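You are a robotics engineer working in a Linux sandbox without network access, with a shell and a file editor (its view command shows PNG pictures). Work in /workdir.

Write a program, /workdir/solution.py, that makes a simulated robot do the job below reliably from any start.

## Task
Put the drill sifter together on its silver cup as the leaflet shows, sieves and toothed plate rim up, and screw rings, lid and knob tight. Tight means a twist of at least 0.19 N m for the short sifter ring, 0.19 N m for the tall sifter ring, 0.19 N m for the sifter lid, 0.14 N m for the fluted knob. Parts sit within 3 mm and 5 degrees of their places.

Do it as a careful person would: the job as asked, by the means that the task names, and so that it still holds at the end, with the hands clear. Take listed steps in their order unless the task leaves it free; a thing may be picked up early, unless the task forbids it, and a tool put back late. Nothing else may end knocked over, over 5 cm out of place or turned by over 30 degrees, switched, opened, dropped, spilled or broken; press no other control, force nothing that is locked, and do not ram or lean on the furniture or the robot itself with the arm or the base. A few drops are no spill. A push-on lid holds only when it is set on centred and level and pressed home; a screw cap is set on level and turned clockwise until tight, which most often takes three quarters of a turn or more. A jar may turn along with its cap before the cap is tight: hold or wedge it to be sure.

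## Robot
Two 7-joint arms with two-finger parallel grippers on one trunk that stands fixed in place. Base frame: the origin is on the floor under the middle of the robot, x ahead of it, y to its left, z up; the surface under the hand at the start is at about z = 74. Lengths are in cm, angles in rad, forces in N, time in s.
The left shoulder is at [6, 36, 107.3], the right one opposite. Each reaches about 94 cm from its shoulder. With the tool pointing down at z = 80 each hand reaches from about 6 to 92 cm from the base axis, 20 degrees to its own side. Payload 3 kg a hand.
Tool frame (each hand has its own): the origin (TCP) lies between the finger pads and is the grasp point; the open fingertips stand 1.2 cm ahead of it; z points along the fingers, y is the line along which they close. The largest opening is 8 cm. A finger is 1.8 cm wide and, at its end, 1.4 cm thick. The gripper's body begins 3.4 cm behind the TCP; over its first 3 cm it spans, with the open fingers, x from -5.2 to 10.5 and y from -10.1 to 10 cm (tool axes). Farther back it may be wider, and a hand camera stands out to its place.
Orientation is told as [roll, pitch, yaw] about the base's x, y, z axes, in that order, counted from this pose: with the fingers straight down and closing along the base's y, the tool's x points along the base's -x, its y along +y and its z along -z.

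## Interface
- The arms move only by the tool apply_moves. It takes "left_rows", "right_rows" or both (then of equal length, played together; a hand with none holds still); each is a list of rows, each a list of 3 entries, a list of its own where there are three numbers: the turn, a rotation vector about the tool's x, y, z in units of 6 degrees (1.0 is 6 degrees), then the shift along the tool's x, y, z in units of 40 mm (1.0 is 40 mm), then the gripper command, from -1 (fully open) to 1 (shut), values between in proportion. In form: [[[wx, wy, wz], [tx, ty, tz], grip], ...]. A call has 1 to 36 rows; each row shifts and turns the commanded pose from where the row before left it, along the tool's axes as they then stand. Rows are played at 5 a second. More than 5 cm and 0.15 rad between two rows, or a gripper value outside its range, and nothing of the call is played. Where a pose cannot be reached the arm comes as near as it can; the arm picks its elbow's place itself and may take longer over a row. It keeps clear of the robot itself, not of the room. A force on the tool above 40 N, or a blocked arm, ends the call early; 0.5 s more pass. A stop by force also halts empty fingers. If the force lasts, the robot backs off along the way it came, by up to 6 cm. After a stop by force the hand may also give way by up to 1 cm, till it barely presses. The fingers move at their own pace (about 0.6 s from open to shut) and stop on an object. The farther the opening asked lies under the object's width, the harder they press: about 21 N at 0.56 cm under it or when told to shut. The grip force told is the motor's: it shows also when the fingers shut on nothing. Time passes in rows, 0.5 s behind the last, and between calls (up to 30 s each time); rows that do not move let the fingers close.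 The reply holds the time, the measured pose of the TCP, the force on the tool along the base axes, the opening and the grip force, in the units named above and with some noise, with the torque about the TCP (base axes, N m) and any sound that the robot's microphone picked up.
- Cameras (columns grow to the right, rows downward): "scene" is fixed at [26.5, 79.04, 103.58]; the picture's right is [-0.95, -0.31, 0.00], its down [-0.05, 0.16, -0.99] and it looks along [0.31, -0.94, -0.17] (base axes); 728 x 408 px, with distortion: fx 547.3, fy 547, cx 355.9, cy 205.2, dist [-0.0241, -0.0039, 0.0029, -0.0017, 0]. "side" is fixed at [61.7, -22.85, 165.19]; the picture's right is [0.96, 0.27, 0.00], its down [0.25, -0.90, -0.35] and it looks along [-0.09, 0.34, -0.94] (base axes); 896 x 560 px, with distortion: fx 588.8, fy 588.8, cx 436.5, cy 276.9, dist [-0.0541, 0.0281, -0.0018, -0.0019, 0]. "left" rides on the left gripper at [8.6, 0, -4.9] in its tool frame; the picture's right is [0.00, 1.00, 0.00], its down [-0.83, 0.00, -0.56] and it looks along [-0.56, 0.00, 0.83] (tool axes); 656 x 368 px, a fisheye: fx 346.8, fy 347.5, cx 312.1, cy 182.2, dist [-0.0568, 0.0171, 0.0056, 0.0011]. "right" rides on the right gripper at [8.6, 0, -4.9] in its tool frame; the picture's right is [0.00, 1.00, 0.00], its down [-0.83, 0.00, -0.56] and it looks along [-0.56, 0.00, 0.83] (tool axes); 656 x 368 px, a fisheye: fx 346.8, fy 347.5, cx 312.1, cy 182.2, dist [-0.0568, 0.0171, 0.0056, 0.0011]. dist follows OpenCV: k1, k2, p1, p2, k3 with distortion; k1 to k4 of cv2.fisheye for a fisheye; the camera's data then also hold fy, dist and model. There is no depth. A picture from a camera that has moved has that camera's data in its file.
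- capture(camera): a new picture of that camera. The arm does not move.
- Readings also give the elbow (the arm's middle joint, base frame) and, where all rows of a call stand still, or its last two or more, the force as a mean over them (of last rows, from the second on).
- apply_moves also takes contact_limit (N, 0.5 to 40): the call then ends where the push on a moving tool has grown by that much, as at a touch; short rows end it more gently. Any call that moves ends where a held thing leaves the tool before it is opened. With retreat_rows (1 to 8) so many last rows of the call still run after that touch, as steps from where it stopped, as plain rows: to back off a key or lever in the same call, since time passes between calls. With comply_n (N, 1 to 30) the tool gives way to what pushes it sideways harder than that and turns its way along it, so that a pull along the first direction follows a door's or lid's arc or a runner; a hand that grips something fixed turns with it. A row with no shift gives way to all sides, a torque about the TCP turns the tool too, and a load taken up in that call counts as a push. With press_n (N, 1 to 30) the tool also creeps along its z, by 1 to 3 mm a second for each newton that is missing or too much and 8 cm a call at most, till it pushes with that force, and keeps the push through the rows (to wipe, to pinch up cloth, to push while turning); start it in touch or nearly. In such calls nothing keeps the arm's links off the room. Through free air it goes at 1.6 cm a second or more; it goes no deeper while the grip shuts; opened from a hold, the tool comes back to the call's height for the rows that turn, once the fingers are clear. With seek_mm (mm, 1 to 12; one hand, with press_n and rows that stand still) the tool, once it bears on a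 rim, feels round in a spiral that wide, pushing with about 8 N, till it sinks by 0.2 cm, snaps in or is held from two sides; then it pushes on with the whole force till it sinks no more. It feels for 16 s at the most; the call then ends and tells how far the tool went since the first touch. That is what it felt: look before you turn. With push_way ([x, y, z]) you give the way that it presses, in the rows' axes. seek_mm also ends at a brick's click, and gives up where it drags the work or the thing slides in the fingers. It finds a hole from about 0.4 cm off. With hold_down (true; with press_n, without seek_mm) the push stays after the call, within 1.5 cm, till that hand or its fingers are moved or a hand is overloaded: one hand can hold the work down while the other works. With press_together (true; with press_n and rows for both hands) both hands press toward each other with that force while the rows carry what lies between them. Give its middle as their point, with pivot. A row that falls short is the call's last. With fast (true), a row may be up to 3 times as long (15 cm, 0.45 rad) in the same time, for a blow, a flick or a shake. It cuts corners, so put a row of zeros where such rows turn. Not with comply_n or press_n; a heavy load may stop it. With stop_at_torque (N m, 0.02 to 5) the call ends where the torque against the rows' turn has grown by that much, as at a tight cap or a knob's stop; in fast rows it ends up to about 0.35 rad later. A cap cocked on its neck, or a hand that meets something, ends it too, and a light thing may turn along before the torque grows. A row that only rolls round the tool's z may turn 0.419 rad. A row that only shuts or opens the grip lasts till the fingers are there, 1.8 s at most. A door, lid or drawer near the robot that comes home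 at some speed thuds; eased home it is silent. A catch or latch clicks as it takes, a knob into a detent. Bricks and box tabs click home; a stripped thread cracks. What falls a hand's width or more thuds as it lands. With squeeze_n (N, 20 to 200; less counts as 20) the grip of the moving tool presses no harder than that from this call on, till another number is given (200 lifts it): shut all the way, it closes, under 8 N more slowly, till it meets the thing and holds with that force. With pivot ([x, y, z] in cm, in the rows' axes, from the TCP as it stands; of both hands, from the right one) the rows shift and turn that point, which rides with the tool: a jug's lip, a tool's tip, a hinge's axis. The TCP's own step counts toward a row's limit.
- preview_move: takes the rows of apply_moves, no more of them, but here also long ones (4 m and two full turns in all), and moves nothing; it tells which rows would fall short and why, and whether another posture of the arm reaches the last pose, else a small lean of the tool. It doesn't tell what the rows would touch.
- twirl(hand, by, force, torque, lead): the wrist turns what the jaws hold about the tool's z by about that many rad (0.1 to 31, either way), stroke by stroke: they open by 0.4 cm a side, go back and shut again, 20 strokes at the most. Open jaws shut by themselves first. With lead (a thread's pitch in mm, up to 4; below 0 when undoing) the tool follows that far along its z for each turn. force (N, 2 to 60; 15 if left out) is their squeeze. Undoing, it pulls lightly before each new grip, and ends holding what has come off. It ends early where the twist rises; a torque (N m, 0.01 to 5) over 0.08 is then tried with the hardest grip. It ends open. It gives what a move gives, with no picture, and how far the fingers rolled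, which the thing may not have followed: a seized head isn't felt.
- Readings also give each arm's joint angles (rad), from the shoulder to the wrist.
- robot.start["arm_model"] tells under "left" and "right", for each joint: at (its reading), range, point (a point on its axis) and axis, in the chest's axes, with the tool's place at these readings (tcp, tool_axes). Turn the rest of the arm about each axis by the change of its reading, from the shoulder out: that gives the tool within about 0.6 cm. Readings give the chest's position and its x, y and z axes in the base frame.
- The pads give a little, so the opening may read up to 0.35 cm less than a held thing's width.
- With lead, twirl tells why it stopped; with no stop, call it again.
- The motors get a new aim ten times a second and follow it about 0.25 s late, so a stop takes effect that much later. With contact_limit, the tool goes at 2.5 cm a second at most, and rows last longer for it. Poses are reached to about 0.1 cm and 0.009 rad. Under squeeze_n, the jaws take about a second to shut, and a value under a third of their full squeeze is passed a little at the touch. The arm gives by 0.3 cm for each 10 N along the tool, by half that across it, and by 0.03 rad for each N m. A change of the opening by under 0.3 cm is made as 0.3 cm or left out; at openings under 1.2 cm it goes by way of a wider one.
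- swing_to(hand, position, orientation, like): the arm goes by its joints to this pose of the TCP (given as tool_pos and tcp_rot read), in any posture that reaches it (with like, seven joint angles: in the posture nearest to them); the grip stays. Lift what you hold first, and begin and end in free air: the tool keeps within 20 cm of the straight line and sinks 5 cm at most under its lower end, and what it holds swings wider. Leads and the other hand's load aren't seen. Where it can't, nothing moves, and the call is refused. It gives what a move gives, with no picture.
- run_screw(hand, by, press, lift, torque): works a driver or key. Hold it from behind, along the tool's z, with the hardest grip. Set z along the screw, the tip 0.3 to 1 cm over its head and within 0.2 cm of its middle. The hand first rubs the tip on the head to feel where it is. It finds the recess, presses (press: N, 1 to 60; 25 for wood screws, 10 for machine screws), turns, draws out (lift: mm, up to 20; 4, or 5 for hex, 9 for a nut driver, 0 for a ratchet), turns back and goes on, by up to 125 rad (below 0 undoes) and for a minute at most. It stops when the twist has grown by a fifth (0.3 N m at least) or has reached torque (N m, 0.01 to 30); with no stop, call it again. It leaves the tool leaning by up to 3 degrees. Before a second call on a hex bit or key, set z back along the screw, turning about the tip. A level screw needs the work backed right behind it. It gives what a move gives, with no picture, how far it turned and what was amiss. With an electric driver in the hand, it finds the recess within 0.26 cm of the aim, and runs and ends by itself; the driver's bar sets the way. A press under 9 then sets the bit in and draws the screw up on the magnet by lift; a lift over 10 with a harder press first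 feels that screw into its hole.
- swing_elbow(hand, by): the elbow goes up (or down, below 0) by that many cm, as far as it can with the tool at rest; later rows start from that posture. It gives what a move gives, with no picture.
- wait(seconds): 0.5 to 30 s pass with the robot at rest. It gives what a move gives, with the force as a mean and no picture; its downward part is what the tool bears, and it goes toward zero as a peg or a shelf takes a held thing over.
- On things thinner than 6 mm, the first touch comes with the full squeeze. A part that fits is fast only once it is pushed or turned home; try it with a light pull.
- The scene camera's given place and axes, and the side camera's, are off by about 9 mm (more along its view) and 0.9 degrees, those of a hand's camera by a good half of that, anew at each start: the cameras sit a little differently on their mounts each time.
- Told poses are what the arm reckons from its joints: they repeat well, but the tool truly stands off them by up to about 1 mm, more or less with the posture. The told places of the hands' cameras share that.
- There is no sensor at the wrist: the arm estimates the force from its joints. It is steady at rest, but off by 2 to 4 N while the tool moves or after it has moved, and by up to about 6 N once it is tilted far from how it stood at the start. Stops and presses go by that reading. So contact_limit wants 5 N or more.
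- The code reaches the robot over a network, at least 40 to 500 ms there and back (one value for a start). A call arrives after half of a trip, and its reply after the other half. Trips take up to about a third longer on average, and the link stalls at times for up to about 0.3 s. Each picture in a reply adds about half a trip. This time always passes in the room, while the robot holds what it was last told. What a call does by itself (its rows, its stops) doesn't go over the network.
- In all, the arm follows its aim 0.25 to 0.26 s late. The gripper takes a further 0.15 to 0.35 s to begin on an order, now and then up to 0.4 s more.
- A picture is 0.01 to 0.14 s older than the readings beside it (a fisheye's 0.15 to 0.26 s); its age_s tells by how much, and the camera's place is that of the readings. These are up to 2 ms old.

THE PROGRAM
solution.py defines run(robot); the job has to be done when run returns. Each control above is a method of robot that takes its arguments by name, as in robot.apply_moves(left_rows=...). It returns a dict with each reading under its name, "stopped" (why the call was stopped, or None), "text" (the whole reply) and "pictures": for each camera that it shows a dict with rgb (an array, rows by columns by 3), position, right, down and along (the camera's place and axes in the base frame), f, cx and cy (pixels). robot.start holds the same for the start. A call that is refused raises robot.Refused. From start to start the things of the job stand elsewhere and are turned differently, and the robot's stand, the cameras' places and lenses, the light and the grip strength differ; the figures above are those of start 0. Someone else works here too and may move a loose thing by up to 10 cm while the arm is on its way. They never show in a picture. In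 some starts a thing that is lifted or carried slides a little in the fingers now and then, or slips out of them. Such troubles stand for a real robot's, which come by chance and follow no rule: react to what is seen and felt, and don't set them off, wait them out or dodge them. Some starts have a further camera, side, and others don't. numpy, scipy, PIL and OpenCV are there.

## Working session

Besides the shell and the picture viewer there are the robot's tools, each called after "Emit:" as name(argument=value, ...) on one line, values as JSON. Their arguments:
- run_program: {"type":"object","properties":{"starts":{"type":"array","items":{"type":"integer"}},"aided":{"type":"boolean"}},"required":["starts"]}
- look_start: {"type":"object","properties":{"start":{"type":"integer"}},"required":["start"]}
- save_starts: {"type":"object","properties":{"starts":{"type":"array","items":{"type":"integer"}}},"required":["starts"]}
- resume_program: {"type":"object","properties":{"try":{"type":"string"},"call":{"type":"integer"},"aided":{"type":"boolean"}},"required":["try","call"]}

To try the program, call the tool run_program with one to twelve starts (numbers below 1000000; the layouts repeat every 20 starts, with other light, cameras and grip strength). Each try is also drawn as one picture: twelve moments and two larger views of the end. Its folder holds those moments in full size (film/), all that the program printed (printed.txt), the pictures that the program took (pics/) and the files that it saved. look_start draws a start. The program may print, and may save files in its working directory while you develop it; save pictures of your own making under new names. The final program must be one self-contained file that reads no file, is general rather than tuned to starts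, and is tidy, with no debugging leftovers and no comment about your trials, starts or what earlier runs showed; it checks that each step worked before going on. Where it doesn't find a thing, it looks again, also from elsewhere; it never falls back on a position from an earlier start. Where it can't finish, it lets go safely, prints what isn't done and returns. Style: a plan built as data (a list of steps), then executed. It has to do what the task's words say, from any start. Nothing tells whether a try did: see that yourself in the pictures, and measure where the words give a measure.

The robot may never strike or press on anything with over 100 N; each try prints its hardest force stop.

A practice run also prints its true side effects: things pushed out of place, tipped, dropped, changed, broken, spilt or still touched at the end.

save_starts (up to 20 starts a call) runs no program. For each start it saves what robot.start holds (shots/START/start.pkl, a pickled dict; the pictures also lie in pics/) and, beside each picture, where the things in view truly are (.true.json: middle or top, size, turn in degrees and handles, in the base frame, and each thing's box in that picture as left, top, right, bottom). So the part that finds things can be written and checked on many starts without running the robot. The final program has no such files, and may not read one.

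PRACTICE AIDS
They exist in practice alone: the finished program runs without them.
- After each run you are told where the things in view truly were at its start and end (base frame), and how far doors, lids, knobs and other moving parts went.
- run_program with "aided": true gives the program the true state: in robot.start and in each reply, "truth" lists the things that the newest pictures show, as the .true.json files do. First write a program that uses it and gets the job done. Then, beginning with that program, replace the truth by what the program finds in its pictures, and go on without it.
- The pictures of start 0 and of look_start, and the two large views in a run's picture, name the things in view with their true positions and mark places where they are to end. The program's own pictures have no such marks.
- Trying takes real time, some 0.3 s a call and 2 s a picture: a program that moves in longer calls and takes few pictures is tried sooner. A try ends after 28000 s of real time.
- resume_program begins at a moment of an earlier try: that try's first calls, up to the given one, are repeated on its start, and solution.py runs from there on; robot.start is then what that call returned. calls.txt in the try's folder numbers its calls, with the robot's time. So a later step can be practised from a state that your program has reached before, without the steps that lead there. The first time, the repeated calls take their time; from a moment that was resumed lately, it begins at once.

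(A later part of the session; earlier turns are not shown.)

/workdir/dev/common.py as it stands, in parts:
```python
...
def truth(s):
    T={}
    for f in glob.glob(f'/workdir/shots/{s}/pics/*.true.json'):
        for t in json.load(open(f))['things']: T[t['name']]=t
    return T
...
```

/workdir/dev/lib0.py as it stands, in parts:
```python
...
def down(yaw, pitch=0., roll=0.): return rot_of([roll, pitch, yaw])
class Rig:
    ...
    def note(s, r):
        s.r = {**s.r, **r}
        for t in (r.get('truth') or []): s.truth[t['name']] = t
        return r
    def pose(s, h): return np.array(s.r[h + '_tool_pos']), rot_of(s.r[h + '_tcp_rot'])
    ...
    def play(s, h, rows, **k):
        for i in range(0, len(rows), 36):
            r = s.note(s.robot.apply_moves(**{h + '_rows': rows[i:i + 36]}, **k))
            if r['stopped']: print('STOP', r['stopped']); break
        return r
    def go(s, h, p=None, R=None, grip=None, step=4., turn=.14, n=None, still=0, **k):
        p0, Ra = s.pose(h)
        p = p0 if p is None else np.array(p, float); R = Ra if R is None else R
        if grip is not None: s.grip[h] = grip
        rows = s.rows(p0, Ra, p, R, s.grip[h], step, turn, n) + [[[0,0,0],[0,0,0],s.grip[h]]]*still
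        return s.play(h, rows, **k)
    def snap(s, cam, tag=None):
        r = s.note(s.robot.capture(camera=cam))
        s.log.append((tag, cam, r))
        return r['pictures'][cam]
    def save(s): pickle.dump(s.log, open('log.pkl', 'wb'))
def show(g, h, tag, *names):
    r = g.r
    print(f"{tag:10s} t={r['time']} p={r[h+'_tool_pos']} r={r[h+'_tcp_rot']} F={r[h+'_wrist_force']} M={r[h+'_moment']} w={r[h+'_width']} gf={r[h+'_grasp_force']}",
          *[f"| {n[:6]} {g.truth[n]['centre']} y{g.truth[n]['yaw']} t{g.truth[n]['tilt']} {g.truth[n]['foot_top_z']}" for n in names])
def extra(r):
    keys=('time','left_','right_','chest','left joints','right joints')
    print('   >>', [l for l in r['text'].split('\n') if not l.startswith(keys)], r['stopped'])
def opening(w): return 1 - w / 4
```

View /workdir/view/b.png

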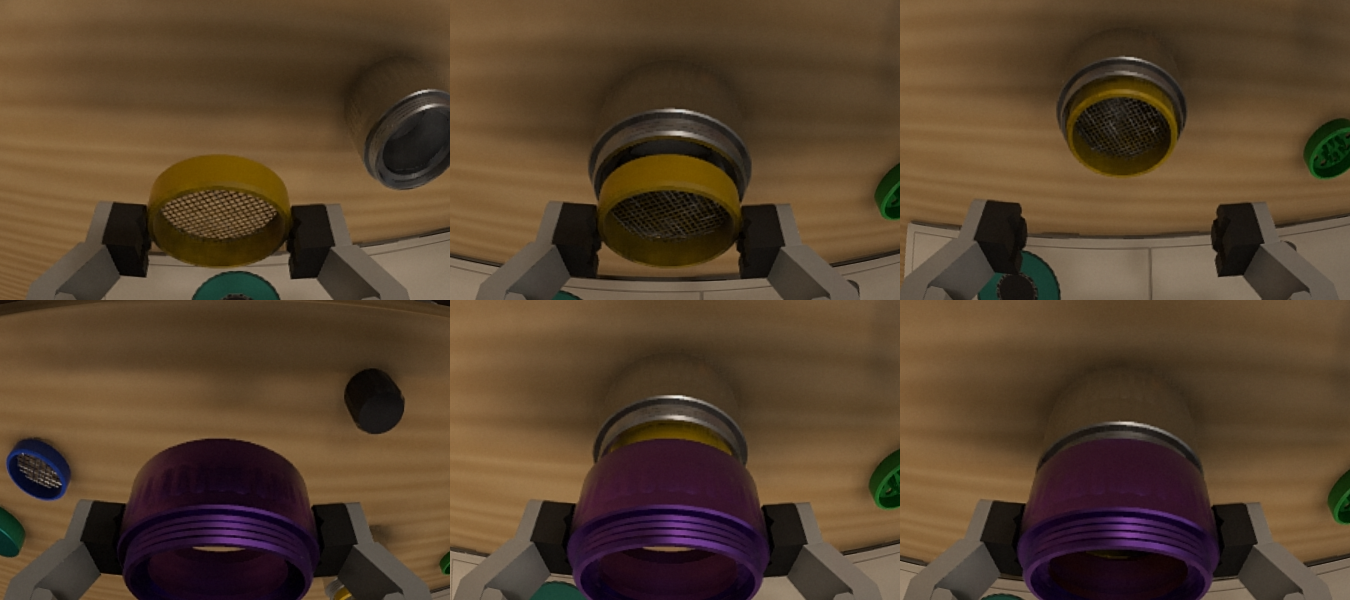

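View /workdir/runs/003_start5/film.png

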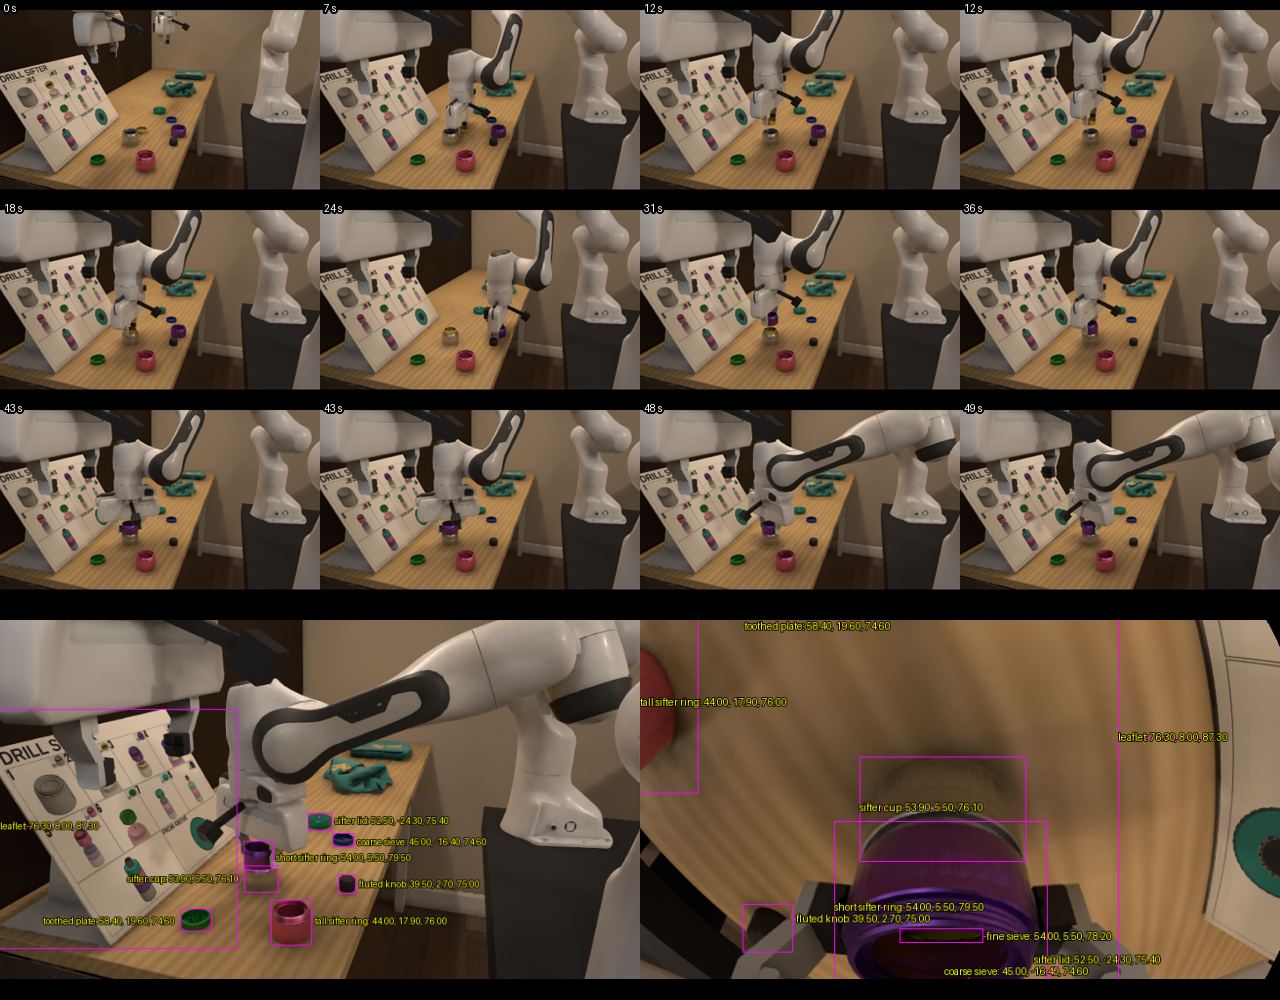

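```bash
cd /workdir; tail -12 runs/003_start5/calls.txt; cat > dev/e3.py <<'E'
def run(robot):
    g = Rig(robot); h='right'; g.grip[h]=1
    cup='sifter cup'; n='short sifter ring'
    show(g,h,'start',n,cup)
    Z=[[0,0,0],[0,0,0],1]
    for k in range(6):
        p,R=g.pose(h)
        r=g.go(h,grip=opening(6.6)); 
        r=g.go(h,p,down(1.2),turn=.14); 
        r=g.go(h,grip=1,still=1); show(g,h,'regrip',n,cup)
        for i in range(3):
            r=g.play(h,[[[0,0,1.25],[0,0,0],1]]*6+[Z]*2,press_n=15); show(g,h,'turn',n,cup)
            if r['stopped']: extra(r)
    g.snap(h,'on')
    g.save()
E
cat dev/lib0.py dev/e3.py > solution.py
```

```text
23 36.1 s apply_moves
24 37.7 s wait
25 37.8 s capture
26 39.4 s apply_moves
27 41.0 s apply_moves
28 42.5 s apply_moves
29 44.1 s apply_moves
30 45.7 s apply_moves
31 47.3 s apply_moves
32 48.3 s apply_moves
33 49.1 s apply_moves
34 49.2 s capture
```

Emit:
resume_program(try="003_start5", call=25, aided=true)

```text
start 5: the program ran to its end; ended at 122 s after 37 calls; force stops 0; side effects: sifter cup is still touched; sifter low is still touched; picture: runs/004_start5/film.png
truly, at the start (base frame, cm): sifter cup middle [53.9, 5.6, 76.0], turned 112.0 degrees; fine sieve middle [53.3, -3.4, 74.6], turned 117.0 degrees; coarse sieve middle [45.0, -16.4, 74.6], turned 63.0 degrees; toothed plate middle [58.4, 19.6, 74.6], turned -140.0 degrees; short sifter ring middle [39.5, -4.8, 75.5], turned 74.0 degrees; tall sifter ring middle [44.0, 17.9, 76.0], turned -143.0 degrees; sifter lid middle [52.5, -24.3, 75.4], turned 173.0 degrees; fluted knob middle [39.5, 2.7, 75.0], turned -51.0 degrees; leaflet middle [76.3, 8.0, 87.3], turned -88.0 degrees; teal t-shirt middle [52.6, -61.0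, 76.4], its own corners (two of the hem, then the upper outer ends) [[51.9, -58.0, 74.1], [50.7, -60.2, 74.1], [54.9, -65.9, 74.1], [44.6, -59.4, 74.7]], the middle of its top edge [58.7, -60.9, 75.0], 23% lying open
truly, at the end (base frame, cm): sifter cup middle [54.8, 4.4, 76.1], turned 49.0 degrees; fine sieve middle [54.8, 4.4, 78.2], turned 56.0 degrees; coarse sieve middle [45.0, -16.4, 74.6], turned 63.0 degrees; toothed plate middle [58.4, 19.6, 74.6], turned -140.0 degrees; short sifter ring middle [54.8, 4.4, 79.6], turned -2.0 degrees; tall sifter ring middle [44.0, 17.9, 76.0], turned -143.0 degrees; sifter lid middle [52.5, -24.3, 75.4], turned 173.0 degrees; fluted knob middle [39.5, 2.7, 75.0], turned -51.0 degrees; leaflet middle [76.3, 8.0, 87.3], turned -88.0 degrees
] | sifter [54.4, 6.0, 76.1] y-27.0 t0 [74.0, 78.1]
turn       t=88.4 p=[54.38, 5.86, 77.65] r=[-0.002, -0.009, 0.412] F=[1.5, -0.9, 16.4] M=[-0.17, -0.48, -0.15] w=5.56 gf=22.1 | short  [54.7, 6.0, 79.5] y120.0 t0 [77.9, 81.0] | sifter [54.6, 6.0, 76.0] y-71.0 t0 [74.0, 78.1]
turn       t=90.5 p=[54.32, 5.82, 77.65] r=[0.0, -0.007, -0.375] F=[-2.9, -4.5, 19.7] M=[0.26, -0.47, -0.07] w=5.56 gf=22.1 | short  [54.6, 5.7, 79.5] y75.0 t0 [77.9, 81.0] | sifter [54.6, 5.7, 76.1] y-116.0 t0 [74.0, 78.1]
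turn       t=92.7 p=[54.4, 5.69, 77.67] r=[0.0, -0.005, -1.161] F=[0.4, 0.8, 16.3] M=[-0.33, 0.07, 0.05] w=5.56 gf=21.5 | short  [54.5, 5.3, 79.5] y30.0 t0 [77.9, 81.0] | sifter [54.5, 5.3, 76.1] y-161.0 t0 [74.0, 78.1]
regrip     t=100.6 p=[54.45, 5.6, 77.72] r=[-0.001, -0.009, 1.197] F=[0.4, -2.3, 16.1] M=[-0.03, -0.57, -0.4] w=5.56 gf=21.6 | short  [54.5, 6.0, 79.6] y164.0 t0 [78.0, 81.1] | sifter [54.5, 6.0, 76.1] y-158.0 t0 [74.0, 78.1]
turn       t=102.8 p=[54.34, 5.86, 77.72] r=[0.0, -0.009, 0.419] F=[1.6, 0.1, 17.9] M=[0.25, -0.24, -0.12] w=5.56 gf=21.8 | short  [54.7, 6.0, 79.6] y119.0 t0 [78.0, 81.1] | sifter [54.7, 6.0, 76.0] y160.0 t0 [74.0, 78.1]
turn       t=105.0 p=[54.38, 5.72, 77.74] r=[0.0, 0.0, -0.368] F=[2.8, -0.4, 14.7] M=[-0.06, -0.21, -0.13] w=5.56 gf=21.7 | short  [54.8, 5.6, 79.6] y74.0 t0 [78.0, 81.1] | sifter [54.8, 5.5, 76.0] y117.0 t0 [74.0, 78.1]
turn       t=107.2 p=[54.29, 5.75, 77.77] r=[0.0, 0.005, -1.148] F=[0.8, 0.0, 14.7] M=[0.01, 0.02, -0.02] w=5.56 gf=21.6 | short  [54.4, 5.3, 79.6] y29.0 t0 [78.0, 81.1] | sifter [54.4, 5.3, 76.0] y85.0 t0 [74.0, 78.1]
regrip     t=114.9 p=[54.32, 5.71, 77.73] r=[-0.002, -0.007, 1.19] F=[-1.6, -2.9, 15.8] M=[0.13, -0.61, -0.11] w=5.34 gf=21.4 | short  [54.8, 7.0, 79.6] y132.0 t0 [78.0, 81.1] | sifter [54.8, 7.0, 76.1] y-177.0 t0 [74.0, 78.1]
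turn       t=117.0 p=[54.39, 5.75, 77.73] r=[0.0, -0.003, 0.416] F=[1.4, 1.6, 13.9] M=[-0.17, -0.28, -0.18] w=5.33 gf=21.3 | short  [55.6, 6.4, 79.6] y88.0 t0 [78.0, 81.1] | sifter [55.6, 6.4, 76.1] y139.0 t0 [74.0, 78.1]
turn       t=119.2 p=[54.3, 5.75, 77.76] r=[0.0, 0.0, -0.377] F=[-1.3, -0.9, 16.7] M=[-0.22, -0.01, -0.23] w=5.33 gf=21.7 | short  [55.6, 5.2, 79.6] y43.0 t0 [78.0, 81.1] | sifter [55.6, 5.2, 76.0] y94.0 t0 [74.0, 78.1]
turn       t=121.4 p=[54.25, 5.78, 77.76] r=[0.0, 0.005, -1.161] F=[-0.6, -0.8, 15.8] M=[0.18, 0.26, -0.11] w=5.31 gf=21.4 | short  [54.8, 4.4, 79.6] y-2.0 t0 [78.0, 81.1] | sifter [54.8, 4.4, 76.1] y49.0 t0 [74.0, 78.1]
```

```bash
cd /workdir; head -14 runs/004_start5/printed.txt | cut -c1-230
```

```text
start      t=37.8 p=[54.01, 5.6, 79.93] r=[-0.003, -0.002, -0.002] F=[-0.4, -0.7, 0.5] M=[0.13, -0.08, -0.1] w=5.58 gf=21.9 | short  [54.0, 5.6, 79.6] y73.0 t1 [78.0, 81.2] | sifter [53.9, 5.6, 76.1] y112.0 t1 [74.0, 78.2]
regrip     t=43.7 p=[54.07, 5.61, 79.94] r=[0.0, 0.005, 1.202] F=[-0.9, -0.8, -0.3] M=[0.05, -0.15, -0.17] w=5.56 gf=22.3 | short  [54.0, 5.5, 79.6] y73.0 t0 [78.0, 81.1] | sifter [54.0, 5.5, 76.0] y112.0 t0 [74.0, 78.1]
turn       t=45.9 p=[54.2, 5.72, 79.89] r=[0.0, -0.004, 0.414] F=[-1.0, -0.5, 14.9] M=[-0.01, -0.02, -0.22] w=5.56 gf=22.4 | short  [54.0, 5.7, 79.5] y28.0 t0 [78.0, 81.1] | sifter [54.0, 5.7, 76.0] y109.0 t0 [74.0, 78.1]
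turn       t=48.1 p=[54.22, 5.68, 79.87] r=[0.0, -0.003, -0.372] F=[-2.9, -2.7, 14.2] M=[-0.09, -0.16, -0.15] w=5.56 gf=21.8 | short  [54.0, 5.7, 79.5] y-17.0 t0 [78.0, 81.1] | sifter [54.0, 5.7, 76.0] y108.0 t0 [74.0, 78.1]
turn       t=50.3 p=[54.18, 5.69, 79.85] r=[0.002, -0.001, -1.153] F=[-0.6, -2.0, 13.5] M=[-0.01, 0.25, -0.13] w=5.56 gf=21.9 | short  [54.1, 5.8, 79.5] y-62.0 t0 [77.9, 81.0] | sifter [54.1, 5.8, 76.0] y107.0 t0 [74.0, 78.1]
regrip     t=58.2 p=[54.01, 5.61, 78.98] r=[0.002, 0.001, 1.197] F=[-0.9, 1.2, -1.5] M=[-0.03, -0.21, -0.2] w=5.58 gf=22.3 | short  [54.0, 5.8, 79.5] y-62.0 t0 [77.9, 81.0] | sifter [54.0, 5.8, 76.0] y107.0 t0 [74.0, 78.1]
turn       t=60.3 p=[54.14, 5.83, 78.95] r=[0.002, -0.005, 0.412] F=[-1.3, 0.6, 16.0] M=[0.08, 0.02, -0.19] w=5.58 gf=22.2 | short  [54.2, 5.9, 79.5] y-107.0 t0 [77.9, 81.0] | sifter [54.2, 5.9, 76.0] y103.0 t0 [74.0, 78.1]
turn       t=62.5 p=[54.15, 5.94, 78.93] r=[0.004, -0.005, -0.37] F=[-2.8, 2.5, 12.8] M=[-0.09, -0.32, -0.04] w=5.58 gf=21.6 | short  [54.3, 5.9, 79.4] y-152.0 t0 [77.9, 81.0] | sifter [54.3, 5.9, 76.0] y103.0 t0 [74.0, 78.1]
turn       t=64.7 p=[54.27, 6.0, 78.91] r=[0.004, -0.004, -1.154] F=[0.2, 4.0, 15.3] M=[-0.11, -0.12, -0.09] w=5.58 gf=22.3 | short  [54.3, 5.8, 79.4] y163.0 t0 [77.9, 81.0] | sifter [54.3, 5.9, 76.0] y102.0 t0 [74.0, 78.1]
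regrip     t=72.2 p=[54.02, 5.53, 77.89] r=[0.003, 0.004, 1.191] F=[-0.2, -0.9, -1.6] M=[0.2, 0.09, -0.17] w=5.56 gf=21.6 | short  [54.1, 5.9, 79.4] y164.0 t0 [77.9, 81.0] | sifter [54.1, 5.9, 76.1] y102.0 t0 [74.0, 78.1]
turn       t=74.4 p=[54.3, 5.83, 77.76] r=[0.005, -0.003, 0.408] F=[0.1, -0.4, 15.0] M=[-0.1, -0.22, -0.03] w=5.55 gf=21.5 | short  [54.5, 6.0, 79.4] y120.0 t0 [77.9, 81.0] | sifter [54.5, 6.0, 76.0] y62.0 t0 [74.0, 78.1]
turn       t=76.5 p=[54.27, 5.82, 77.62] r=[0.003, 0.002, -0.377] F=[1.5, 0.0, 13.2] M=[0.11, -0.22, 0.21] w=5.54 gf=21.6 | short  [54.6, 5.7, 79.4] y76.0 t0 [77.9, 81.0] | sifter [54.6, 5.7, 76.0] y16.0 t0 [74.0, 78.1]
turn       t=78.7 p=[54.28, 5.8, 77.62] r=[0.002, 0.003, -1.159] F=[3.3, 1.2, 13.3] M=[-0.2, 0.16, -0.07] w=5.54 gf=21.8 | short  [54.4, 5.4, 79.4] y32.0 t0 [77.9, 81.0] | sifter [54.4, 5.4, 76.1] y-29.0 t0 [74.0, 78.1]
regrip     t=86.2 p=[54.36, 5.65, 77.65] r=[-0.002, -0.007, 1.19] F=[1.5, -3.2, 16.9] M=[0.36, -0.13, -0.06] w=5.56 gf=22.1 | short  [54.5, 6.0, 79.5] y165.0 t0 [77.9, 81.0] | sifter [54.4, 6.0, 76.1] y-27.0 t0 [74.0, 78.1]
```

```bash
cd /workdir; cat > dev/e3.py <<'E'
def run(robot):
    g = Rig(robot); h='right'; g.grip[h]=1
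    cup='sifter cup'; n='short sifter ring'
    show(g,h,'start',n,cup)
    Z=[[0,0,0],[0,0,0],1]
    r=g.play(h,[Z]*3,press_n=10); show(g,h,'press',n,cup)
    r=g.play(h,[Z]*3); show(g,h,'still',n,cup)
    r=g.play(h,[[[0,0,0],[0,0,-.025],1]]+[Z]*3); show(g,h,'up1mm',n,cup)
    r=g.play(h,[[[0,0,0],[0,0,-.025],1]]+[Z]*3); show(g,h,'up1mm',n,cup)
    for k in range(8):
        r=g.note(robot.twirl(hand=h,by=3.1,force=20,torque=0.3,lead=1.5)); show(g,h,'twirl',n,cup); extra(r)
    g.snap(h,'on')
    g.save()
E
cat dev/lib0.py dev/e3.py > solution.py
```

```text
(no output)
```

Emit:
resume_program(try="003_start5", call=25, aided=true)

```text
start 5: the program ran to its end; ended at 206 s after 13 calls; force stops 0; side effects: none; picture: runs/005_start5/film.png
truly, at the start (base frame, cm): sifter cup middle [53.9, 5.6, 76.0], turned 112.0 degrees; fine sieve middle [53.3, -3.4, 74.6], turned 117.0 degrees; coarse sieve middle [45.0, -16.4, 74.6], turned 63.0 degrees; toothed plate middle [58.4, 19.6, 74.6], turned -140.0 degrees; short sifter ring middle [39.5, -4.8, 75.5], turned 74.0 degrees; tall sifter ring middle [44.0, 17.9, 76.0], turned -143.0 degrees; sifter lid middle [52.5, -24.3, 75.4], turned 173.0 degrees; fluted knob middle [39.5, 2.7, 75.0], turned -51.0 degrees; leaflet middle [76.3, 8.0, 87.3], turned -88.0 degrees; teal t-shirt middle [52.6, -61.0, 76.4], its own corners (two of the hem, then the upper outer ends) [[51.9, -58.0, 74.1], [50.7, -60.2, 74.1], [54.9, -65.9, 74.1], [44.6, -59.4, 74.7]], the middle of its top edge [58.7, -60.9, 75.0], 23% lying open
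truly, at the end (base frame, cm): sifter cup middle [53.6, 6.0, 76.0], turned -39.0 degrees; fine sieve middle [53.6, 6.0, 78.2], turned -33.0 degrees; coarse sieve middle [45.0, -16.4, 74.6], turned 63.0 degrees; toothed plate middle [58.4, 19.6, 74.6], turned -140.0 degrees; short sifter ring middle [53.6, 6.0, 79.3], turned 89.0 degrees; tall sifter ring middle [44.0, 17.9, 76.0], turned -143.0 degrees; sifter lid middle [52.5, -24.3, 75.4], turned 173.0 degrees; fluted knob middle [39.5, 2.7, 75.0], turned -51.0 degrees; leaflet middle [76.3, 8.0, 87.3], turned -88.0 degrees
ort  [54.0, 5.7, 79.6] y73.0 t1 [78.0, 81.2] | sifter [54.0, 5.7, 76.1] y111.0 t1 [74.0, 78.2]
up1mm      t=43.0 p=[53.96, 5.64, 79.88] r=[-0.002, -0.007, 0.0] F=[-1.2, 0.6, 4.9] M=[0.14, -0.22, -0.11] w=5.58 gf=21.8 | short  [54.0, 5.7, 79.6] y73.0 t1 [78.0, 81.2] | sifter [54.0, 5.7, 76.1] y112.0 t0 [74.0, 78.2]
twirl      t=59.4 p=[53.96, 5.59, 79.85] r=[-0.005, 0.0, -1.017] F=[-0.9, -1.0, -1.0] M=[0.3, -0.08, -0.15] w=7.1 gf=0.0 | short  [53.9, 5.6, 79.5] y-105.0 t0 [77.9, 81.0] | sifter [53.9, 5.6, 76.0] y43.0 t0 [74.0, 78.1]
   >> ['fingers rolled: 3.107', 'strokes: 3'] None
twirl      t=82.5 p=[53.95, 5.57, 79.85] r=[-0.01, 0.012, 0.063] F=[0.2, -0.2, -1.1] M=[0.1, -0.05, -0.22] w=7.12 gf=0.1 | short  [53.8, 5.6, 79.5] y78.0 t0 [77.9, 81.0] | sifter [53.8, 5.6, 76.0] y-79.0 t0 [74.0, 78.1]
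   >> ['fingers rolled: 3.107', 'strokes: 3'] None
twirl      t=98.9 p=[53.85, 5.7, 79.86] r=[-0.016, -0.005, -0.961] F=[-0.2, 0.7, -0.7] M=[0.14, -0.04, -0.19] w=7.06 gf=0.1 | short  [53.8, 5.7, 79.4] y-100.0 t0 [77.9, 81.0] | sifter [53.8, 5.7, 76.0] y164.0 t0 [74.0, 78.1]
   >> ['fingers rolled: 3.107', 'strokes: 3'] None
twirl      t=121.3 p=[53.87, 5.67, 79.86] r=[-0.014, -0.004, -0.901] F=[0.3, 0.1, -0.9] M=[0.16, -0.14, -0.06] w=7.06 gf=0.1 | short  [53.8, 5.7, 79.4] y82.0 t0 [77.9, 81.0] | sifter [53.8, 5.7, 76.0] y42.0 t0 [74.0, 78.1]
   >> ['fingers rolled: 3.107', 'strokes: 3'] None
twirl      t=143.7 p=[53.9, 5.7, 79.87] r=[-0.017, 0.0, -0.834] F=[-0.9, -0.9, -1.3] M=[0.25, -0.07, -0.21] w=7.06 gf=0.1 | short  [53.8, 5.7, 79.4] y-96.0 t0 [77.8, 80.9] | sifter [53.8, 5.7, 76.0] y-71.0 t0 [74.0, 78.1]
   >> ['fingers rolled: 3.107', 'strokes: 3'] None
twirl      t=166.7 p=[53.87, 5.75, 79.93] r=[-0.014, 0.019, 0.23] F=[-0.7, 0.1, 0.5] M=[0.11, -0.25, -0.07] w=7.05 gf=0.0 | short  [53.7, 5.7, 79.3] y85.0 t0 [77.8, 80.9] | sifter [53.7, 5.7, 76.0] y-175.0 t0 [74.0, 78.1]
   >> ['fingers rolled: 3.107', 'strokes: 3'] None
twirl      t=183.1 p=[53.83, 5.89, 79.9] r=[-0.025, -0.005, -0.785] F=[0.1, 0.1, -0.8] M=[0.15, 0.15, -0.19] w=7.06 gf=0.1 | short  [53.7, 5.8, 79.3] y-93.0 t0 [77.7, 80.8] | sifter [53.7, 5.8, 76.0] y72.0 t0 [74.0, 78.1]
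   >> ['fingers rolled: 3.107', 'strokes: 3'] None
twirl      t=206.2 p=[53.81, 6.0, 79.94] r=[-0.01, 0.024, 0.288] F=[-0.1, -0.7, 0.3] M=[0.23, -0.08, -0.31] w=7.03 gf=0.0 | short  [53.6, 6.0, 79.3] y89.0 t0 [77.7, 80.8] | sifter [53.6, 6.0, 76.0] y-39.0 t0 [74.0, 78.1]
   >> ['fingers rolled: 3.107', 'strokes: 3'] None
```

```bash
cd /workdir; cat $(ls -d runs/* | tail -1)/printed.txt | head -12| cut -c1-330
```

```text
start      t=37.8 p=[54.0, 5.57, 79.92] r=[-0.003, -0.002, -0.002] F=[-0.4, -0.7, 0.5] M=[0.13, -0.08, -0.1] w=5.58 gf=22.3 | short  [54.0, 5.6, 79.6] y73.0 t1 [78.0, 81.2] | sifter [53.9, 5.6, 76.1] y112.0 t1 [74.0, 78.2]
press      t=39.0 p=[53.98, 5.64, 79.9] r=[-0.005, -0.009, -0.002] F=[-3.7, -3.1, 9.9] M=[0.08, -0.29, -0.19] w=5.58 gf=22.2 | short  [54.0, 5.7, 79.6] y73.0 t1 [78.0, 81.2] | sifter [54.0, 5.6, 76.1] y112.0 t1 [74.0, 78.2]
still      t=40.2 p=[53.99, 5.64, 79.89] r=[-0.005, -0.009, -0.002] F=[-3.6, -2.8, 9.7] M=[0.07, -0.3, -0.19] w=5.58 gf=22.7 | short  [54.0, 5.7, 79.6] y73.0 t1 [78.0, 81.2] | sifter [54.0, 5.7, 76.1] y112.0 t1 [74.0, 78.2]
up1mm      t=41.6 p=[53.97, 5.64, 79.89] r=[-0.002, -0.009, -0.002] F=[-2.2, -0.1, 6.9] M=[0.12, -0.22, -0.14] w=5.58 gf=21.6 | short  [54.0, 5.7, 79.6] y73.0 t1 [78.0, 81.2] | sifter [54.0, 5.7, 76.1] y111.0 t1 [74.0, 78.2]
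up1mm      t=43.0 p=[53.96, 5.64, 79.88] r=[-0.002, -0.007, 0.0] F=[-1.2, 0.6, 4.9] M=[0.14, -0.22, -0.11] w=5.58 gf=21.8 | short  [54.0, 5.7, 79.6] y73.0 t1 [78.0, 81.2] | sifter [54.0, 5.7, 76.1] y112.0 t0 [74.0, 78.2]
twirl      t=59.4 p=[53.96, 5.59, 79.85] r=[-0.005, 0.0, -1.017] F=[-0.9, -1.0, -1.0] M=[0.3, -0.08, -0.15] w=7.1 gf=0.0 | short  [53.9, 5.6, 79.5] y-105.0 t0 [77.9, 81.0] | sifter [53.9, 5.6, 76.0] y43.0 t0 [74.0, 78.1]
   >> ['fingers rolled: 3.107', 'strokes: 3'] None
twirl      t=82.5 p=[53.95, 5.57, 79.85] r=[-0.01, 0.012, 0.063] F=[0.2, -0.2, -1.1] M=[0.1, -0.05, -0.22] w=7.12 gf=0.1 | short  [53.8, 5.6, 79.5] y78.0 t0 [77.9, 81.0] | sifter [53.8, 5.6, 76.0] y-79.0 t0 [74.0, 78.1]
   >> ['fingers rolled: 3.107', 'strokes: 3'] None
twirl      t=98.9 p=[53.85, 5.7, 79.86] r=[-0.016, -0.005, -0.961] F=[-0.2, 0.7, -0.7] M=[0.14, -0.04, -0.19] w=7.06 gf=0.1 | short  [53.8, 5.7, 79.4] y-100.0 t0 [77.9, 81.0] | sifter [53.8, 5.7, 76.0] y164.0 t0 [74.0, 78.1]
   >> ['fingers rolled: 3.107', 'strokes: 3'] None
twirl      t=121.3 p=[53.87, 5.67, 79.86] r=[-0.014, -0.004, -0.901] F=[0.3, 0.1, -0.9] M=[0.16, -0.14, -0.06] w=7.06 gf=0.1 | short  [53.8, 5.7, 79.4] y82.0 t0 [77.9, 81.0] | sifter [53.8, 5.7, 76.0] y42.0 t0 [74.0, 78.1]
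```

```bash
cd /workdir; cat > dev/e3.py <<'E'
def run(robot):
    g = Rig(robot); h='right'; g.grip[h]=1
    cup='sifter cup'; n='short sifter ring'
    show(g,h,'start',n,cup)
    def Z(gr=1): return [[0,0,0],[0,0,0],gr]
    def dz(cm,gr=1): return [[0,0,0],[0,0,cm/4],gr]
    def turn(a,gr,lead=0,step=.14):
        k=int(np.ceil(abs(a)/step)); return [[[0,0,a/k/np.radians(6)],[0,0,a/k/2/np.pi*lead/4],gr]]*k
    op=opening(6.6)
    g.play(h,[Z(op)]*4+turn(-2.0,op,step=.4)+[Z(op)])
    for k in range(8):
        g.play(h,[Z(1)]); show(g,h,'grip',n,cup)
        g.play(h,[dz(.3),dz(.3),Z()]); show(g,h,'press',n,cup)
        for j in range(3):
            r=g.play(h,turn(1.1,1,.2)+[Z()]*2); show(g,h,'turn',n,cup); 
            if r['stopped'] or 'sound' in r['text']: extra(r)
        g.play(h,[dz(-.3),dz(-.3),Z()]); show(g,h,'unpress',n,cup)
        g.play(h,[Z(op)]+turn(-3.3,op,step=.4)+[Z(op)]);
    g.save()
E
cat dev/lib0.py dev/e3.py > solution.py; cat > dev/last.sh <<'E'
#!/bin/bash
cat $(ls -d /workdir/runs/* | tail -1)/printed.txt
E
chmod +x dev/last.sh
```

```text
(no output)
```

Emit:
resume_program(try="003_start5", call=25, aided=true)

```text
start 5: the program ran to its end; ended at 161 s after 57 calls; force stops 0; side effects: none; picture: runs/006_start5/film.png
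truly, at the start (base frame, cm): sifter cup middle [53.9, 5.6, 76.0], turned 112.0 degrees; fine sieve middle [53.3, -3.4, 74.6], turned 117.0 degrees; coarse sieve middle [45.0, -16.4, 74.6], turned 63.0 degrees; toothed plate middle [58.4, 19.6, 74.6], turned -140.0 degrees; short sifter ring middle [39.5, -4.8, 75.5], turned 74.0 degrees; tall sifter ring middle [44.0, 17.9, 76.0], turned -143.0 degrees; sifter lid middle [52.5, -24.3, 75.4], turned 173.0 degrees; fluted knob middle [39.5, 2.7, 75.0], turned -51.0 degrees; leaflet middle [76.3, 8.0, 87.3], turned -88.0 degrees; teal t-shirt middle [52.6, -61.0, 76.4], its own corners (two of the hem, then the upper outer ends) [[51.9, -58.0, 74.1], [50.7, -60.2, 74.1], [54.9, -65.9, 74.1], [44.6, -59.4, 74.7]], the middle of its top edge [58.7, -60.9, 75.0], 23% lying open
truly, at the end (base frame, cm): sifter cup middle [53.9, 5.7, 76.0], turned 45.0 degrees; fine sieve middle [53.9, 5.7, 78.2], turned 50.0 degrees; coarse sieve middle [45.0, -16.4, 74.6], turned 63.0 degrees; toothed plate middle [58.4, 19.6, 74.6], turned -140.0 degrees; short sifter ring middle [53.9, 5.7, 79.0], turned 8.0 degrees; tall sifter ring middle [44.0, 17.9, 76.0], turned -143.0 degrees; sifter lid middle [52.5, -24.3, 75.4], turned 173.0 degrees; fluted knob middle [39.5, 2.7, 75.0], turned -51.0 degrees; leaflet middle [76.3, 8.0, 87.3], turned -88.0 degrees
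[53.9, 5.6, 76.1] y44.0 t0 [74.0, 78.1]
press      t=133.6 p=[53.97, 5.57, 79.93] r=[0.001, 0.007, 1.997] F=[-3.2, -3.6, 11.8] M=[-0.01, -0.03, -0.11] w=5.55 gf=21.8 | short  [53.9, 5.6, 79.0] y25.0 t0 [77.4, 80.5] | sifter [53.9, 5.6, 76.0] y44.0 t0 [74.0, 78.1]
turn       t=136.1 p=[54.05, 5.74, 79.88] r=[-0.002, -0.002, 0.899] F=[-0.5, -1.0, 8.2] M=[0.13, 0.02, 0.07] w=5.55 gf=22.0 | short  [54.0, 5.8, 79.0] y-37.0 t0 [77.4, 80.5] | sifter [54.0, 5.8, 76.0] y-8.0 t0 [74.0, 78.1]
turn       t=138.7 p=[54.12, 5.65, 79.89] r=[0.001, -0.002, -0.201] F=[0.1, -1.9, 9.4] M=[-0.19, -0.08, 0.01] w=5.55 gf=21.8 | short  [54.1, 5.7, 79.0] y-100.0 t0 [77.4, 80.5] | sifter [54.1, 5.7, 76.0] y-67.0 t0 [74.0, 78.1]
turn       t=141.3 p=[54.02, 5.59, 79.9] r=[0.004, -0.003, -1.302] F=[-3.2, -3.0, 10.0] M=[0.02, 0.06, -0.11] w=5.54 gf=21.7 | short  [54.0, 5.5, 79.0] y-162.0 t0 [77.4, 80.5] | sifter [54.0, 5.5, 76.0] y-128.0 t0 [74.0, 78.1]
unpress    t=142.5 p=[53.96, 5.56, 79.89] r=[0.003, -0.007, -1.304] F=[-0.2, -0.9, -1.1] M=[0.13, -0.06, -0.18] w=5.54 gf=21.8 | short  [53.9, 5.5, 79.0] y-162.0 t0 [77.4, 80.5] | sifter [53.9, 5.5, 76.1] y-128.0 t0 [74.0, 78.1]
grip       t=147.2 p=[53.92, 5.59, 79.87] r=[-0.002, 0.004, 1.995] F=[1.0, -0.8, -0.6] M=[0.13, 0.13, -0.31] w=5.5 gf=21.6 | short  [53.9, 5.5, 79.0] y-162.0 t0 [77.4, 80.5] | sifter [53.9, 5.5, 76.0] y-128.0 t0 [74.0, 78.1]
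press      t=148.3 p=[53.94, 5.61, 79.87] r=[-0.002, 0.004, 1.995] F=[-2.6, -4.3, 12.2] M=[0.07, 0.24, -0.31] w=5.5 gf=21.2 | short  [53.9, 5.5, 79.0] y-162.0 t0 [77.4, 80.5] | sifter [53.9, 5.5, 76.0] y-128.0 t0 [74.0, 78.1]
turn       t=150.9 p=[54.07, 5.68, 79.88] r=[-0.004, -0.005, 0.895] F=[0.4, 2.9, 9.4] M=[-0.2, -0.12, -0.01] w=5.5 gf=22.2 | short  [53.9, 5.6, 79.0] y135.0 t0 [77.4, 80.5] | sifter [53.9, 5.6, 76.0] y170.0 t0 [74.0, 78.1]
turn       t=153.5 p=[54.07, 5.61, 79.89] r=[0.002, -0.003, -0.204] F=[1.8, -0.5, 10.6] M=[-0.02, 0.05, -0.1] w=5.5 gf=22.3 | short  [53.9, 5.6, 79.0] y71.0 t0 [77.4, 80.5] | sifter [53.9, 5.6, 76.0] y107.0 t0 [74.0, 78.1]
turn       t=156.1 p=[54.05, 5.62, 79.9] r=[0.004, 0.002, -1.304] F=[-1.8, -0.8, 11.9] M=[0.23, 0.15, 0.03] w=5.5 gf=21.6 | short  [54.0, 5.7, 79.0] y8.0 t0 [77.4, 80.5] | sifter [54.0, 5.7, 76.0] y45.0 t0 [74.0, 78.1]
unpress    t=157.3 p=[54.0, 5.56, 79.9] r=[0.004, 0.0, -1.306] F=[0.1, 1.4, 1.0] M=[0.28, -0.04, -0.08] w=5.5 gf=21.3 | short  [53.9, 5.7, 79.0] y8.0 t0 [77.4, 80.5] | sifter [53.9, 5.7, 76.1] y45.0 t0 [74.0, 78.1]
```

```bash
cd /workdir; dev/last.sh | head -38 | sed 's/ gf=[0-9.]*//; s/ t=[0-9.]*//; s/, /,/g; s/  */ /g' | cut -c1-330
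```

```text
start p=[54.0,5.57,79.92] r=[-0.003,-0.002,-0.002] F=[-0.4,-0.7,0.5] M=[0.13,-0.08,-0.1] w=5.58 | short [54.0,5.6,79.6] y73.0 t1 [78.0,81.2] | sifter [53.9,5.6,76.1] y112.0 t1 [74.0,78.2]
grip p=[53.95,5.54,79.92] r=[0.002,0.002,1.998] F=[-0.9,0.2,-0.8] M=[0.02,0.08,-0.18] w=5.58 | short [53.9,5.6,79.6] y73.0 t0 [78.0,81.1] | sifter [53.9,5.6,76.0] y112.0 t0 [74.0,78.1]
press p=[53.98,5.57,79.92] r=[0.0,0.003,2.0] F=[-4.4,-3.0,11.5] M=[-0.05,0.15,-0.16] w=5.56 | short [53.9,5.6,79.6] y73.0 t0 [78.0,81.1] | sifter [53.9,5.6,76.0] y112.0 t0 [74.0,78.1]
turn p=[54.02,5.65,79.86] r=[0.0,-0.003,0.897] F=[-1.7,0.2,10.1] M=[-0.13,-0.01,-0.17] w=5.58 | short [54.0,5.7,79.5] y10.0 t0 [78.0,81.1] | sifter [54.0,5.7,76.0] y111.0 t0 [74.0,78.1]
turn p=[54.03,5.74,79.85] r=[0.004,-0.002,-0.202] F=[-2.0,-0.8,7.5] M=[-0.02,0.03,-0.1] w=5.56 | short [54.0,5.7,79.5] y-53.0 t0 [77.9,81.0] | sifter [54.0,5.7,76.0] y108.0 t0 [74.0,78.1]
turn p=[54.04,5.74,79.82] r=[0.005,0.002,-1.297] F=[0.3,1.5,7.3] M=[0.07,0.03,-0.08] w=5.56 | short [54.0,5.7,79.5] y-116.0 t0 [77.9,81.0] | sifter [54.0,5.7,76.0] y107.0 t0 [74.0,78.1]
unpress p=[53.9,5.56,79.86] r=[0.0,-0.005,-1.299] F=[-0.8,0.3,-1.1] M=[0.11,0.14,-0.14] w=5.56 | short [53.9,5.5,79.5] y-116.0 t0 [77.9,81.1] | sifter [53.8,5.5,76.1] y108.0 t0 [74.0,78.2]
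grip p=[53.95,5.57,79.93] r=[-0.002,0.002,1.999] F=[-0.7,1.1,-1.1] M=[0.02,-0.16,-0.16] w=5.54 | short [53.9,5.5,79.5] y-116.0 t0 [77.9,81.0] | sifter [53.9,5.5,76.0] y108.0 t0 [74.0,78.1]
press p=[53.98,5.6,79.92] r=[-0.002,0.002,1.999] F=[-4.0,-2.6,11.3] M=[-0.04,-0.05,-0.16] w=5.54 | short [53.9,5.6,79.5] y-116.0 t0 [77.9,81.0] | sifter [53.9,5.6,76.0] y108.0 t0 [74.0,78.1]
turn p=[54.05,5.66,79.9] r=[-0.002,-0.005,0.904] F=[-2.0,-0.7,10.2] M=[-0.21,-0.06,-0.18] w=5.54 | short [54.0,5.6,79.4] y-179.0 t0 [77.9,81.0] | sifter [54.0,5.6,76.0] y106.0 t0 [74.0,78.1]
turn p=[54.07,5.62,79.87] r=[0.002,-0.003,-0.199] F=[1.2,-1.1,7.9] M=[0.27,0.03,-0.16] w=5.54 | short [54.0,5.6,79.4] y118.0 t0 [77.8,80.9] | sifter [54.0,5.6,76.0] y106.0 t0 [74.0,78.1]
turn p=[54.03,5.59,79.82] r=[0.003,-0.002,-1.302] F=[-1.1,-1.6,8.6] M=[0.02,0.4,-0.23] w=5.54 | short [54.0,5.6,79.4] y54.0 t0 [77.8,80.9] | sifter [54.0,5.6,76.0] y106.0 t0 [74.0,78.1]
unpress p=[53.92,5.55,79.85] r=[0.003,-0.004,-1.302] F=[0.3,1.0,-1.1] M=[0.05,0.28,-0.2] w=5.54 | short [53.8,5.6,79.4] y54.0 t0 [77.8,80.9] | sifter [53.8,5.6,76.1] y106.0 t0 [74.0,78.1]
grip p=[53.93,5.55,79.9] r=[0.003,0.003,2.0] F=[-1.1,-0.5,-0.7] M=[0.11,-0.1,-0.09] w=5.5 | short [53.8,5.6,79.4] y54.0 t0 [77.8,80.9] | sifter [53.8,5.6,76.0] y106.0 t0 [74.0,78.1]
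press p=[53.96,5.58,79.9] r=[0.002,0.003,2.0] F=[-4.2,-3.9,11.9] M=[0.07,0.01,-0.08] w=5.5 | short [53.9,5.6,79.4] y55.0 t0 [77.8,80.9] | sifter [53.9,5.6,76.0] y106.0 t0 [74.0,78.1]
turn p=[54.0,5.7,79.82] r=[-0.002,-0.003,0.899] F=[-0.7,-0.8,8.6] M=[0.11,0.23,0.11] w=5.5 | short [53.9,5.7,79.3] y-8.0 t0 [77.8,80.9] | sifter [53.9,5.7,76.0] y105.0 t0 [74.0,78.1]
turn p=[54.09,5.71,79.8] r=[0.002,-0.004,-0.205] F=[2.9,1.9,7.9] M=[-0.18,0.02,-0.23] w=5.5 | short [54.0,5.7,79.3] y-71.0 t0 [77.7,80.8] | sifter [54.0,5.7,76.0] y102.0 t0 [74.0,78.1]
turn p=[54.12,5.67,79.78] r=[0.003,-0.001,-1.305] F=[1.1,-0.4,8.4] M=[0.02,0.16,-0.06] w=5.5 | short [54.1,5.6,79.3] y-134.0 t0 [77.7,80.8] | sifter [54.1,5.6,76.1] y100.0 t0 [74.0,78.1]
unpress p=[53.92,5.6,79.85] r=[0.003,-0.001,-1.304] F=[-1.3,-0.1,-0.1] M=[0.21,-0.09,-0.1] w=5.5 | short [53.9,5.6,79.3] y-134.0 t0 [77.8,80.9] | sifter [53.9,5.6,76.1] y100.0 t0 [74.1,78.2]
grip p=[53.93,5.57,79.92] r=[0.0,0.004,1.998] F=[-0.2,0.2,-0.1] M=[-0.06,0.03,-0.29] w=5.56 | short [53.9,5.6,79.3] y-134.0 t0 [77.7,80.8] | sifter [53.9,5.6,76.0] y100.0 t0 [74.0,78.1]
press p=[53.96,5.59,79.92] r=[0.0,0.004,1.998] F=[-3.7,-3.3,12.7] M=[-0.13,0.14,-0.28] w=5.56 | short [53.9,5.6,79.2] y-134.0 t0 [77.7,80.8] | sifter [53.9,5.6,76.0] y100.0 t0 [74.0,78.1]
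turn p=[54.01,5.65,79.86] r=[-0.004,0.0,0.897] F=[-2.2,0.1,8.9] M=[0.0,-0.01,-0.02] w=5.56 | short [53.9,5.6,79.2] y163.0 t0 [77.7,80.8] | sifter [53.9,5.6,76.0] y99.0 t0 [74.0,78.1]
turn p=[54.06,5.66,79.82] r=[0.002,-0.004,-0.203] F=[-2.1,0.8,8.8] M=[0.1,-0.06,-0.06] w=5.56 | short [54.0,5.7,79.2] y100.0 t0 [77.6,80.7] | sifter [54.0,5.7,76.0] y98.0 t0 [74.0,78.1]
turn p=[54.05,5.63,79.78] r=[0.003,0.0,-1.304] F=[-1.7,-1.3,7.9] M=[-0.25,0.11,-0.07] w=5.56 | short [54.0,5.6,79.1] y37.0 t0 [77.6,80.7] | sifter [54.0,5.6,76.0] y96.0 t0 [74.0,78.1]
unpress p=[53.92,5.58,79.81] r=[0.003,0.0,-1.304] F=[0.0,1.1,-0.5] M=[-0.09,0.04,-0.1] w=5.56 | short [53.9,5.6,79.2] y37.0 t0 [77.6,80.7] | sifter [53.9,5.6,76.1] y96.0 t0 [74.0,78.1]
grip p=[53.97,5.55,79.94] r=[0.0,0.0,1.997] F=[0.2,0.3,-0.6] M=[0.0,0.01,-0.2] w=5.47 | short [53.9,5.6,79.1] y37.0 t0 [77.6,80.7] | sifter [53.9,5.6,76.0] y96.0 t0 [74.0,78.1]
press p=[53.99,5.57,79.94] r=[-0.002,0.0,1.997] F=[-3.4,-3.3,12.1] M=[-0.04,0.13,-0.19] w=5.47 | short [53.9,5.6,79.1] y37.0 t0 [77.6,80.7] | sifter [53.9,5.6,76.0] y96.0 t0 [74.0,78.1]
turn p=[53.98,5.65,79.84] r=[0.0,-0.002,0.901] F=[-1.0,-1.0,8.1] M=[0.24,-0.1,-0.18] w=5.47 | short [54.0,5.7,79.1] y-26.0 t0 [77.6,80.7] | sifter [54.0,5.7,76.1] y96.0 t0 [74.0,78.1]
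turn p=[53.97,5.69,79.81] r=[0.002,-0.004,-0.203] F=[-1.0,0.9,8.4] M=[-0.23,0.09,0.11] w=5.47 | short [54.0,5.7,79.1] y-90.0 t0 [77.5,80.6] | sifter [54.0,5.7,76.0] y95.0 t0 [74.0,78.1]
turn p=[54.05,5.69,79.78] r=[0.003,-0.002,-1.302] F=[-1.8,-0.3,7.8] M=[-0.16,-0.06,-0.01] w=5.47 | short [54.0,5.7,79.0] y-153.0 t0 [77.5,80.6] | sifter [54.0,5.7,76.0] y95.0 t0 [74.0,78.1]
unpress p=[53.93,5.53,79.81] r=[0.002,-0.001,-1.304] F=[0.0,0.2,-1.0] M=[-0.03,-0.11,-0.07] w=5.47 | short [53.9,5.5,79.1] y-153.0 t0 [77.5,80.6] | sifter [53.9,5.5,76.1] y95.0 t0 [74.0,78.1]
grip p=[53.91,5.57,79.89] r=[-0.003,0.007,1.993] F=[0.2,0.5,-0.7] M=[0.19,0.09,-0.1] w=5.55 | short [53.9,5.5,79.0] y-153.0 t0 [77.5,80.6] | sifter [53.9,5.5,76.0] y95.0 t0 [74.0,78.1]
press p=[53.94,5.59,79.89] r=[-0.003,0.007,1.993] F=[-3.4,-3.1,12.0] M=[0.13,0.18,-0.09] w=5.55 | short [53.9,5.5,79.0] y-153.0 t0 [77.5,80.6] | sifter [53.9,5.5,76.0] y95.0 t0 [74.0,78.1]
turn p=[54.06,5.64,79.84] r=[-0.003,-0.002,0.892] F=[-0.5,-1.0,8.1] M=[-0.04,-0.12,-0.05] w=5.55 | short [53.9,5.6,79.0] y144.0 t0 [77.5,80.6] | sifter [53.9,5.6,76.0] y94.0 t0 [74.0,78.1]
turn p=[54.08,5.59,79.79] r=[0.0,-0.002,-0.203] F=[1.9,0.9,8.3] M=[-0.21,0.09,-0.09] w=5.55 | short [53.9,5.6,79.0] y82.0 t0 [77.4,80.5] | sifter [53.9,5.6,76.0] y93.0 t0 [74.0,78.1]
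turn p=[53.95,5.63,79.51] r=[0.005,-0.005,-1.302] F=[-0.8,1.1,2.9] M=[0.02,-0.02,-0.1] w=5.49 | short [53.9,5.7,79.0] y25.0 t0 [77.4,80.5] | sifter [53.9,5.7,76.0] y44.0 t0 [74.0,78.1]
unpress p=[53.93,5.57,79.85] r=[0.003,-0.007,-1.302] F=[-1.2,1.6,-1.7] M=[-0.23,-0.24,-0.25] w=5.49 | short [53.9,5.6,79.3] y25.0 t0 [77.8,80.9] | sifter [53.9,5.6,76.4] y44.0 t0 [74.4,78.5]
grip p=[53.93,5.55,79.96] r=[0.001,0.007,1.997] F=[0.1,0.5,-0.5] M=[-0.01,-0.1,-0.1] w=5.55 | short [53.8,5.6,79.0] y25.0 t0 [77.4,80.5] | sifter [53.9,5.6,76.1] y44.0 t0 [74.0,78.1]
```

```bash
cd /workdir; tail -3 runs/006_start5/calls.txt; cat >> dev/lib0.py <<'E'
def Z(gr=1): return [[0,0,0],[0,0,0],gr]
def dz(cm,gr=1): return [[0,0,0],[0,0,cm/4],gr]
def turn(a,gr,lead=0,step=.14):
    k=int(np.ceil(abs(a)/step)); return [[[0,0,a/k/np.radians(6)],[0,0,a/k/2/np.pi*lead/4],gr]]*k
def rel(g,a,b): return (g.truth[a]['yaw']-g.truth[b]['yaw']+180)%360-180
E
cat > dev/e3.py <<'E'
def run(robot):
    g = Rig(robot); h='right'
    cup='sifter cup'; n='short sifter ring'
    op=opening(6.6)
    g.play(h,[dz(.6,op),Z(op)]); show(g,h,'start',n,cup)
    def stroke(gr,tag):
        M=[];F=[];R=[];zs=[]
        for j in range(8):
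            r=g.play(h,turn(.4,gr,step=.1)); M.append(r['right_moment'][2]); F.append(r['right_wrist_force'][2]); R.append(rel(g,n,cup)); zs.append(r['right_tool_pos'][2])
            if r['stopped'] or 'sound' in r['text']: extra(r)
        print(tag,'M',M,round(np.mean(M),3),'F',round(np.mean(F),1),'rel',R,'z',zs[0],zs[-1])
    for k in range(3):
        stroke(op,'air'); g.play(h,turn(-3.2,op,step=.4)+[Z(op)])
    for d in (.6,.6,1.0,1.0,1.4,1.4,1.7,1.7):
        g.play(h,[Z(1)]); 
        g.play(h,[dz(d/3)]*3+[Z()]); 
        stroke(1,f'press {d}')
        g.play(h,[dz(-d/3)]*3+[Z()]); print('   un',g.truth[cup]['foot_top_z'],g.r['right_tool_pos'],g.r['right_moment'][2],rel(g,n,cup))
        g.play(h,[Z(op)]+turn(-3.2,op,step=.4)+[Z(op)]);
E
cat dev/lib0.py dev/e3.py > solution.py
```

```text
80 156.1 s apply_moves
81 157.3 s apply_moves
82 160.5 s apply_moves
```

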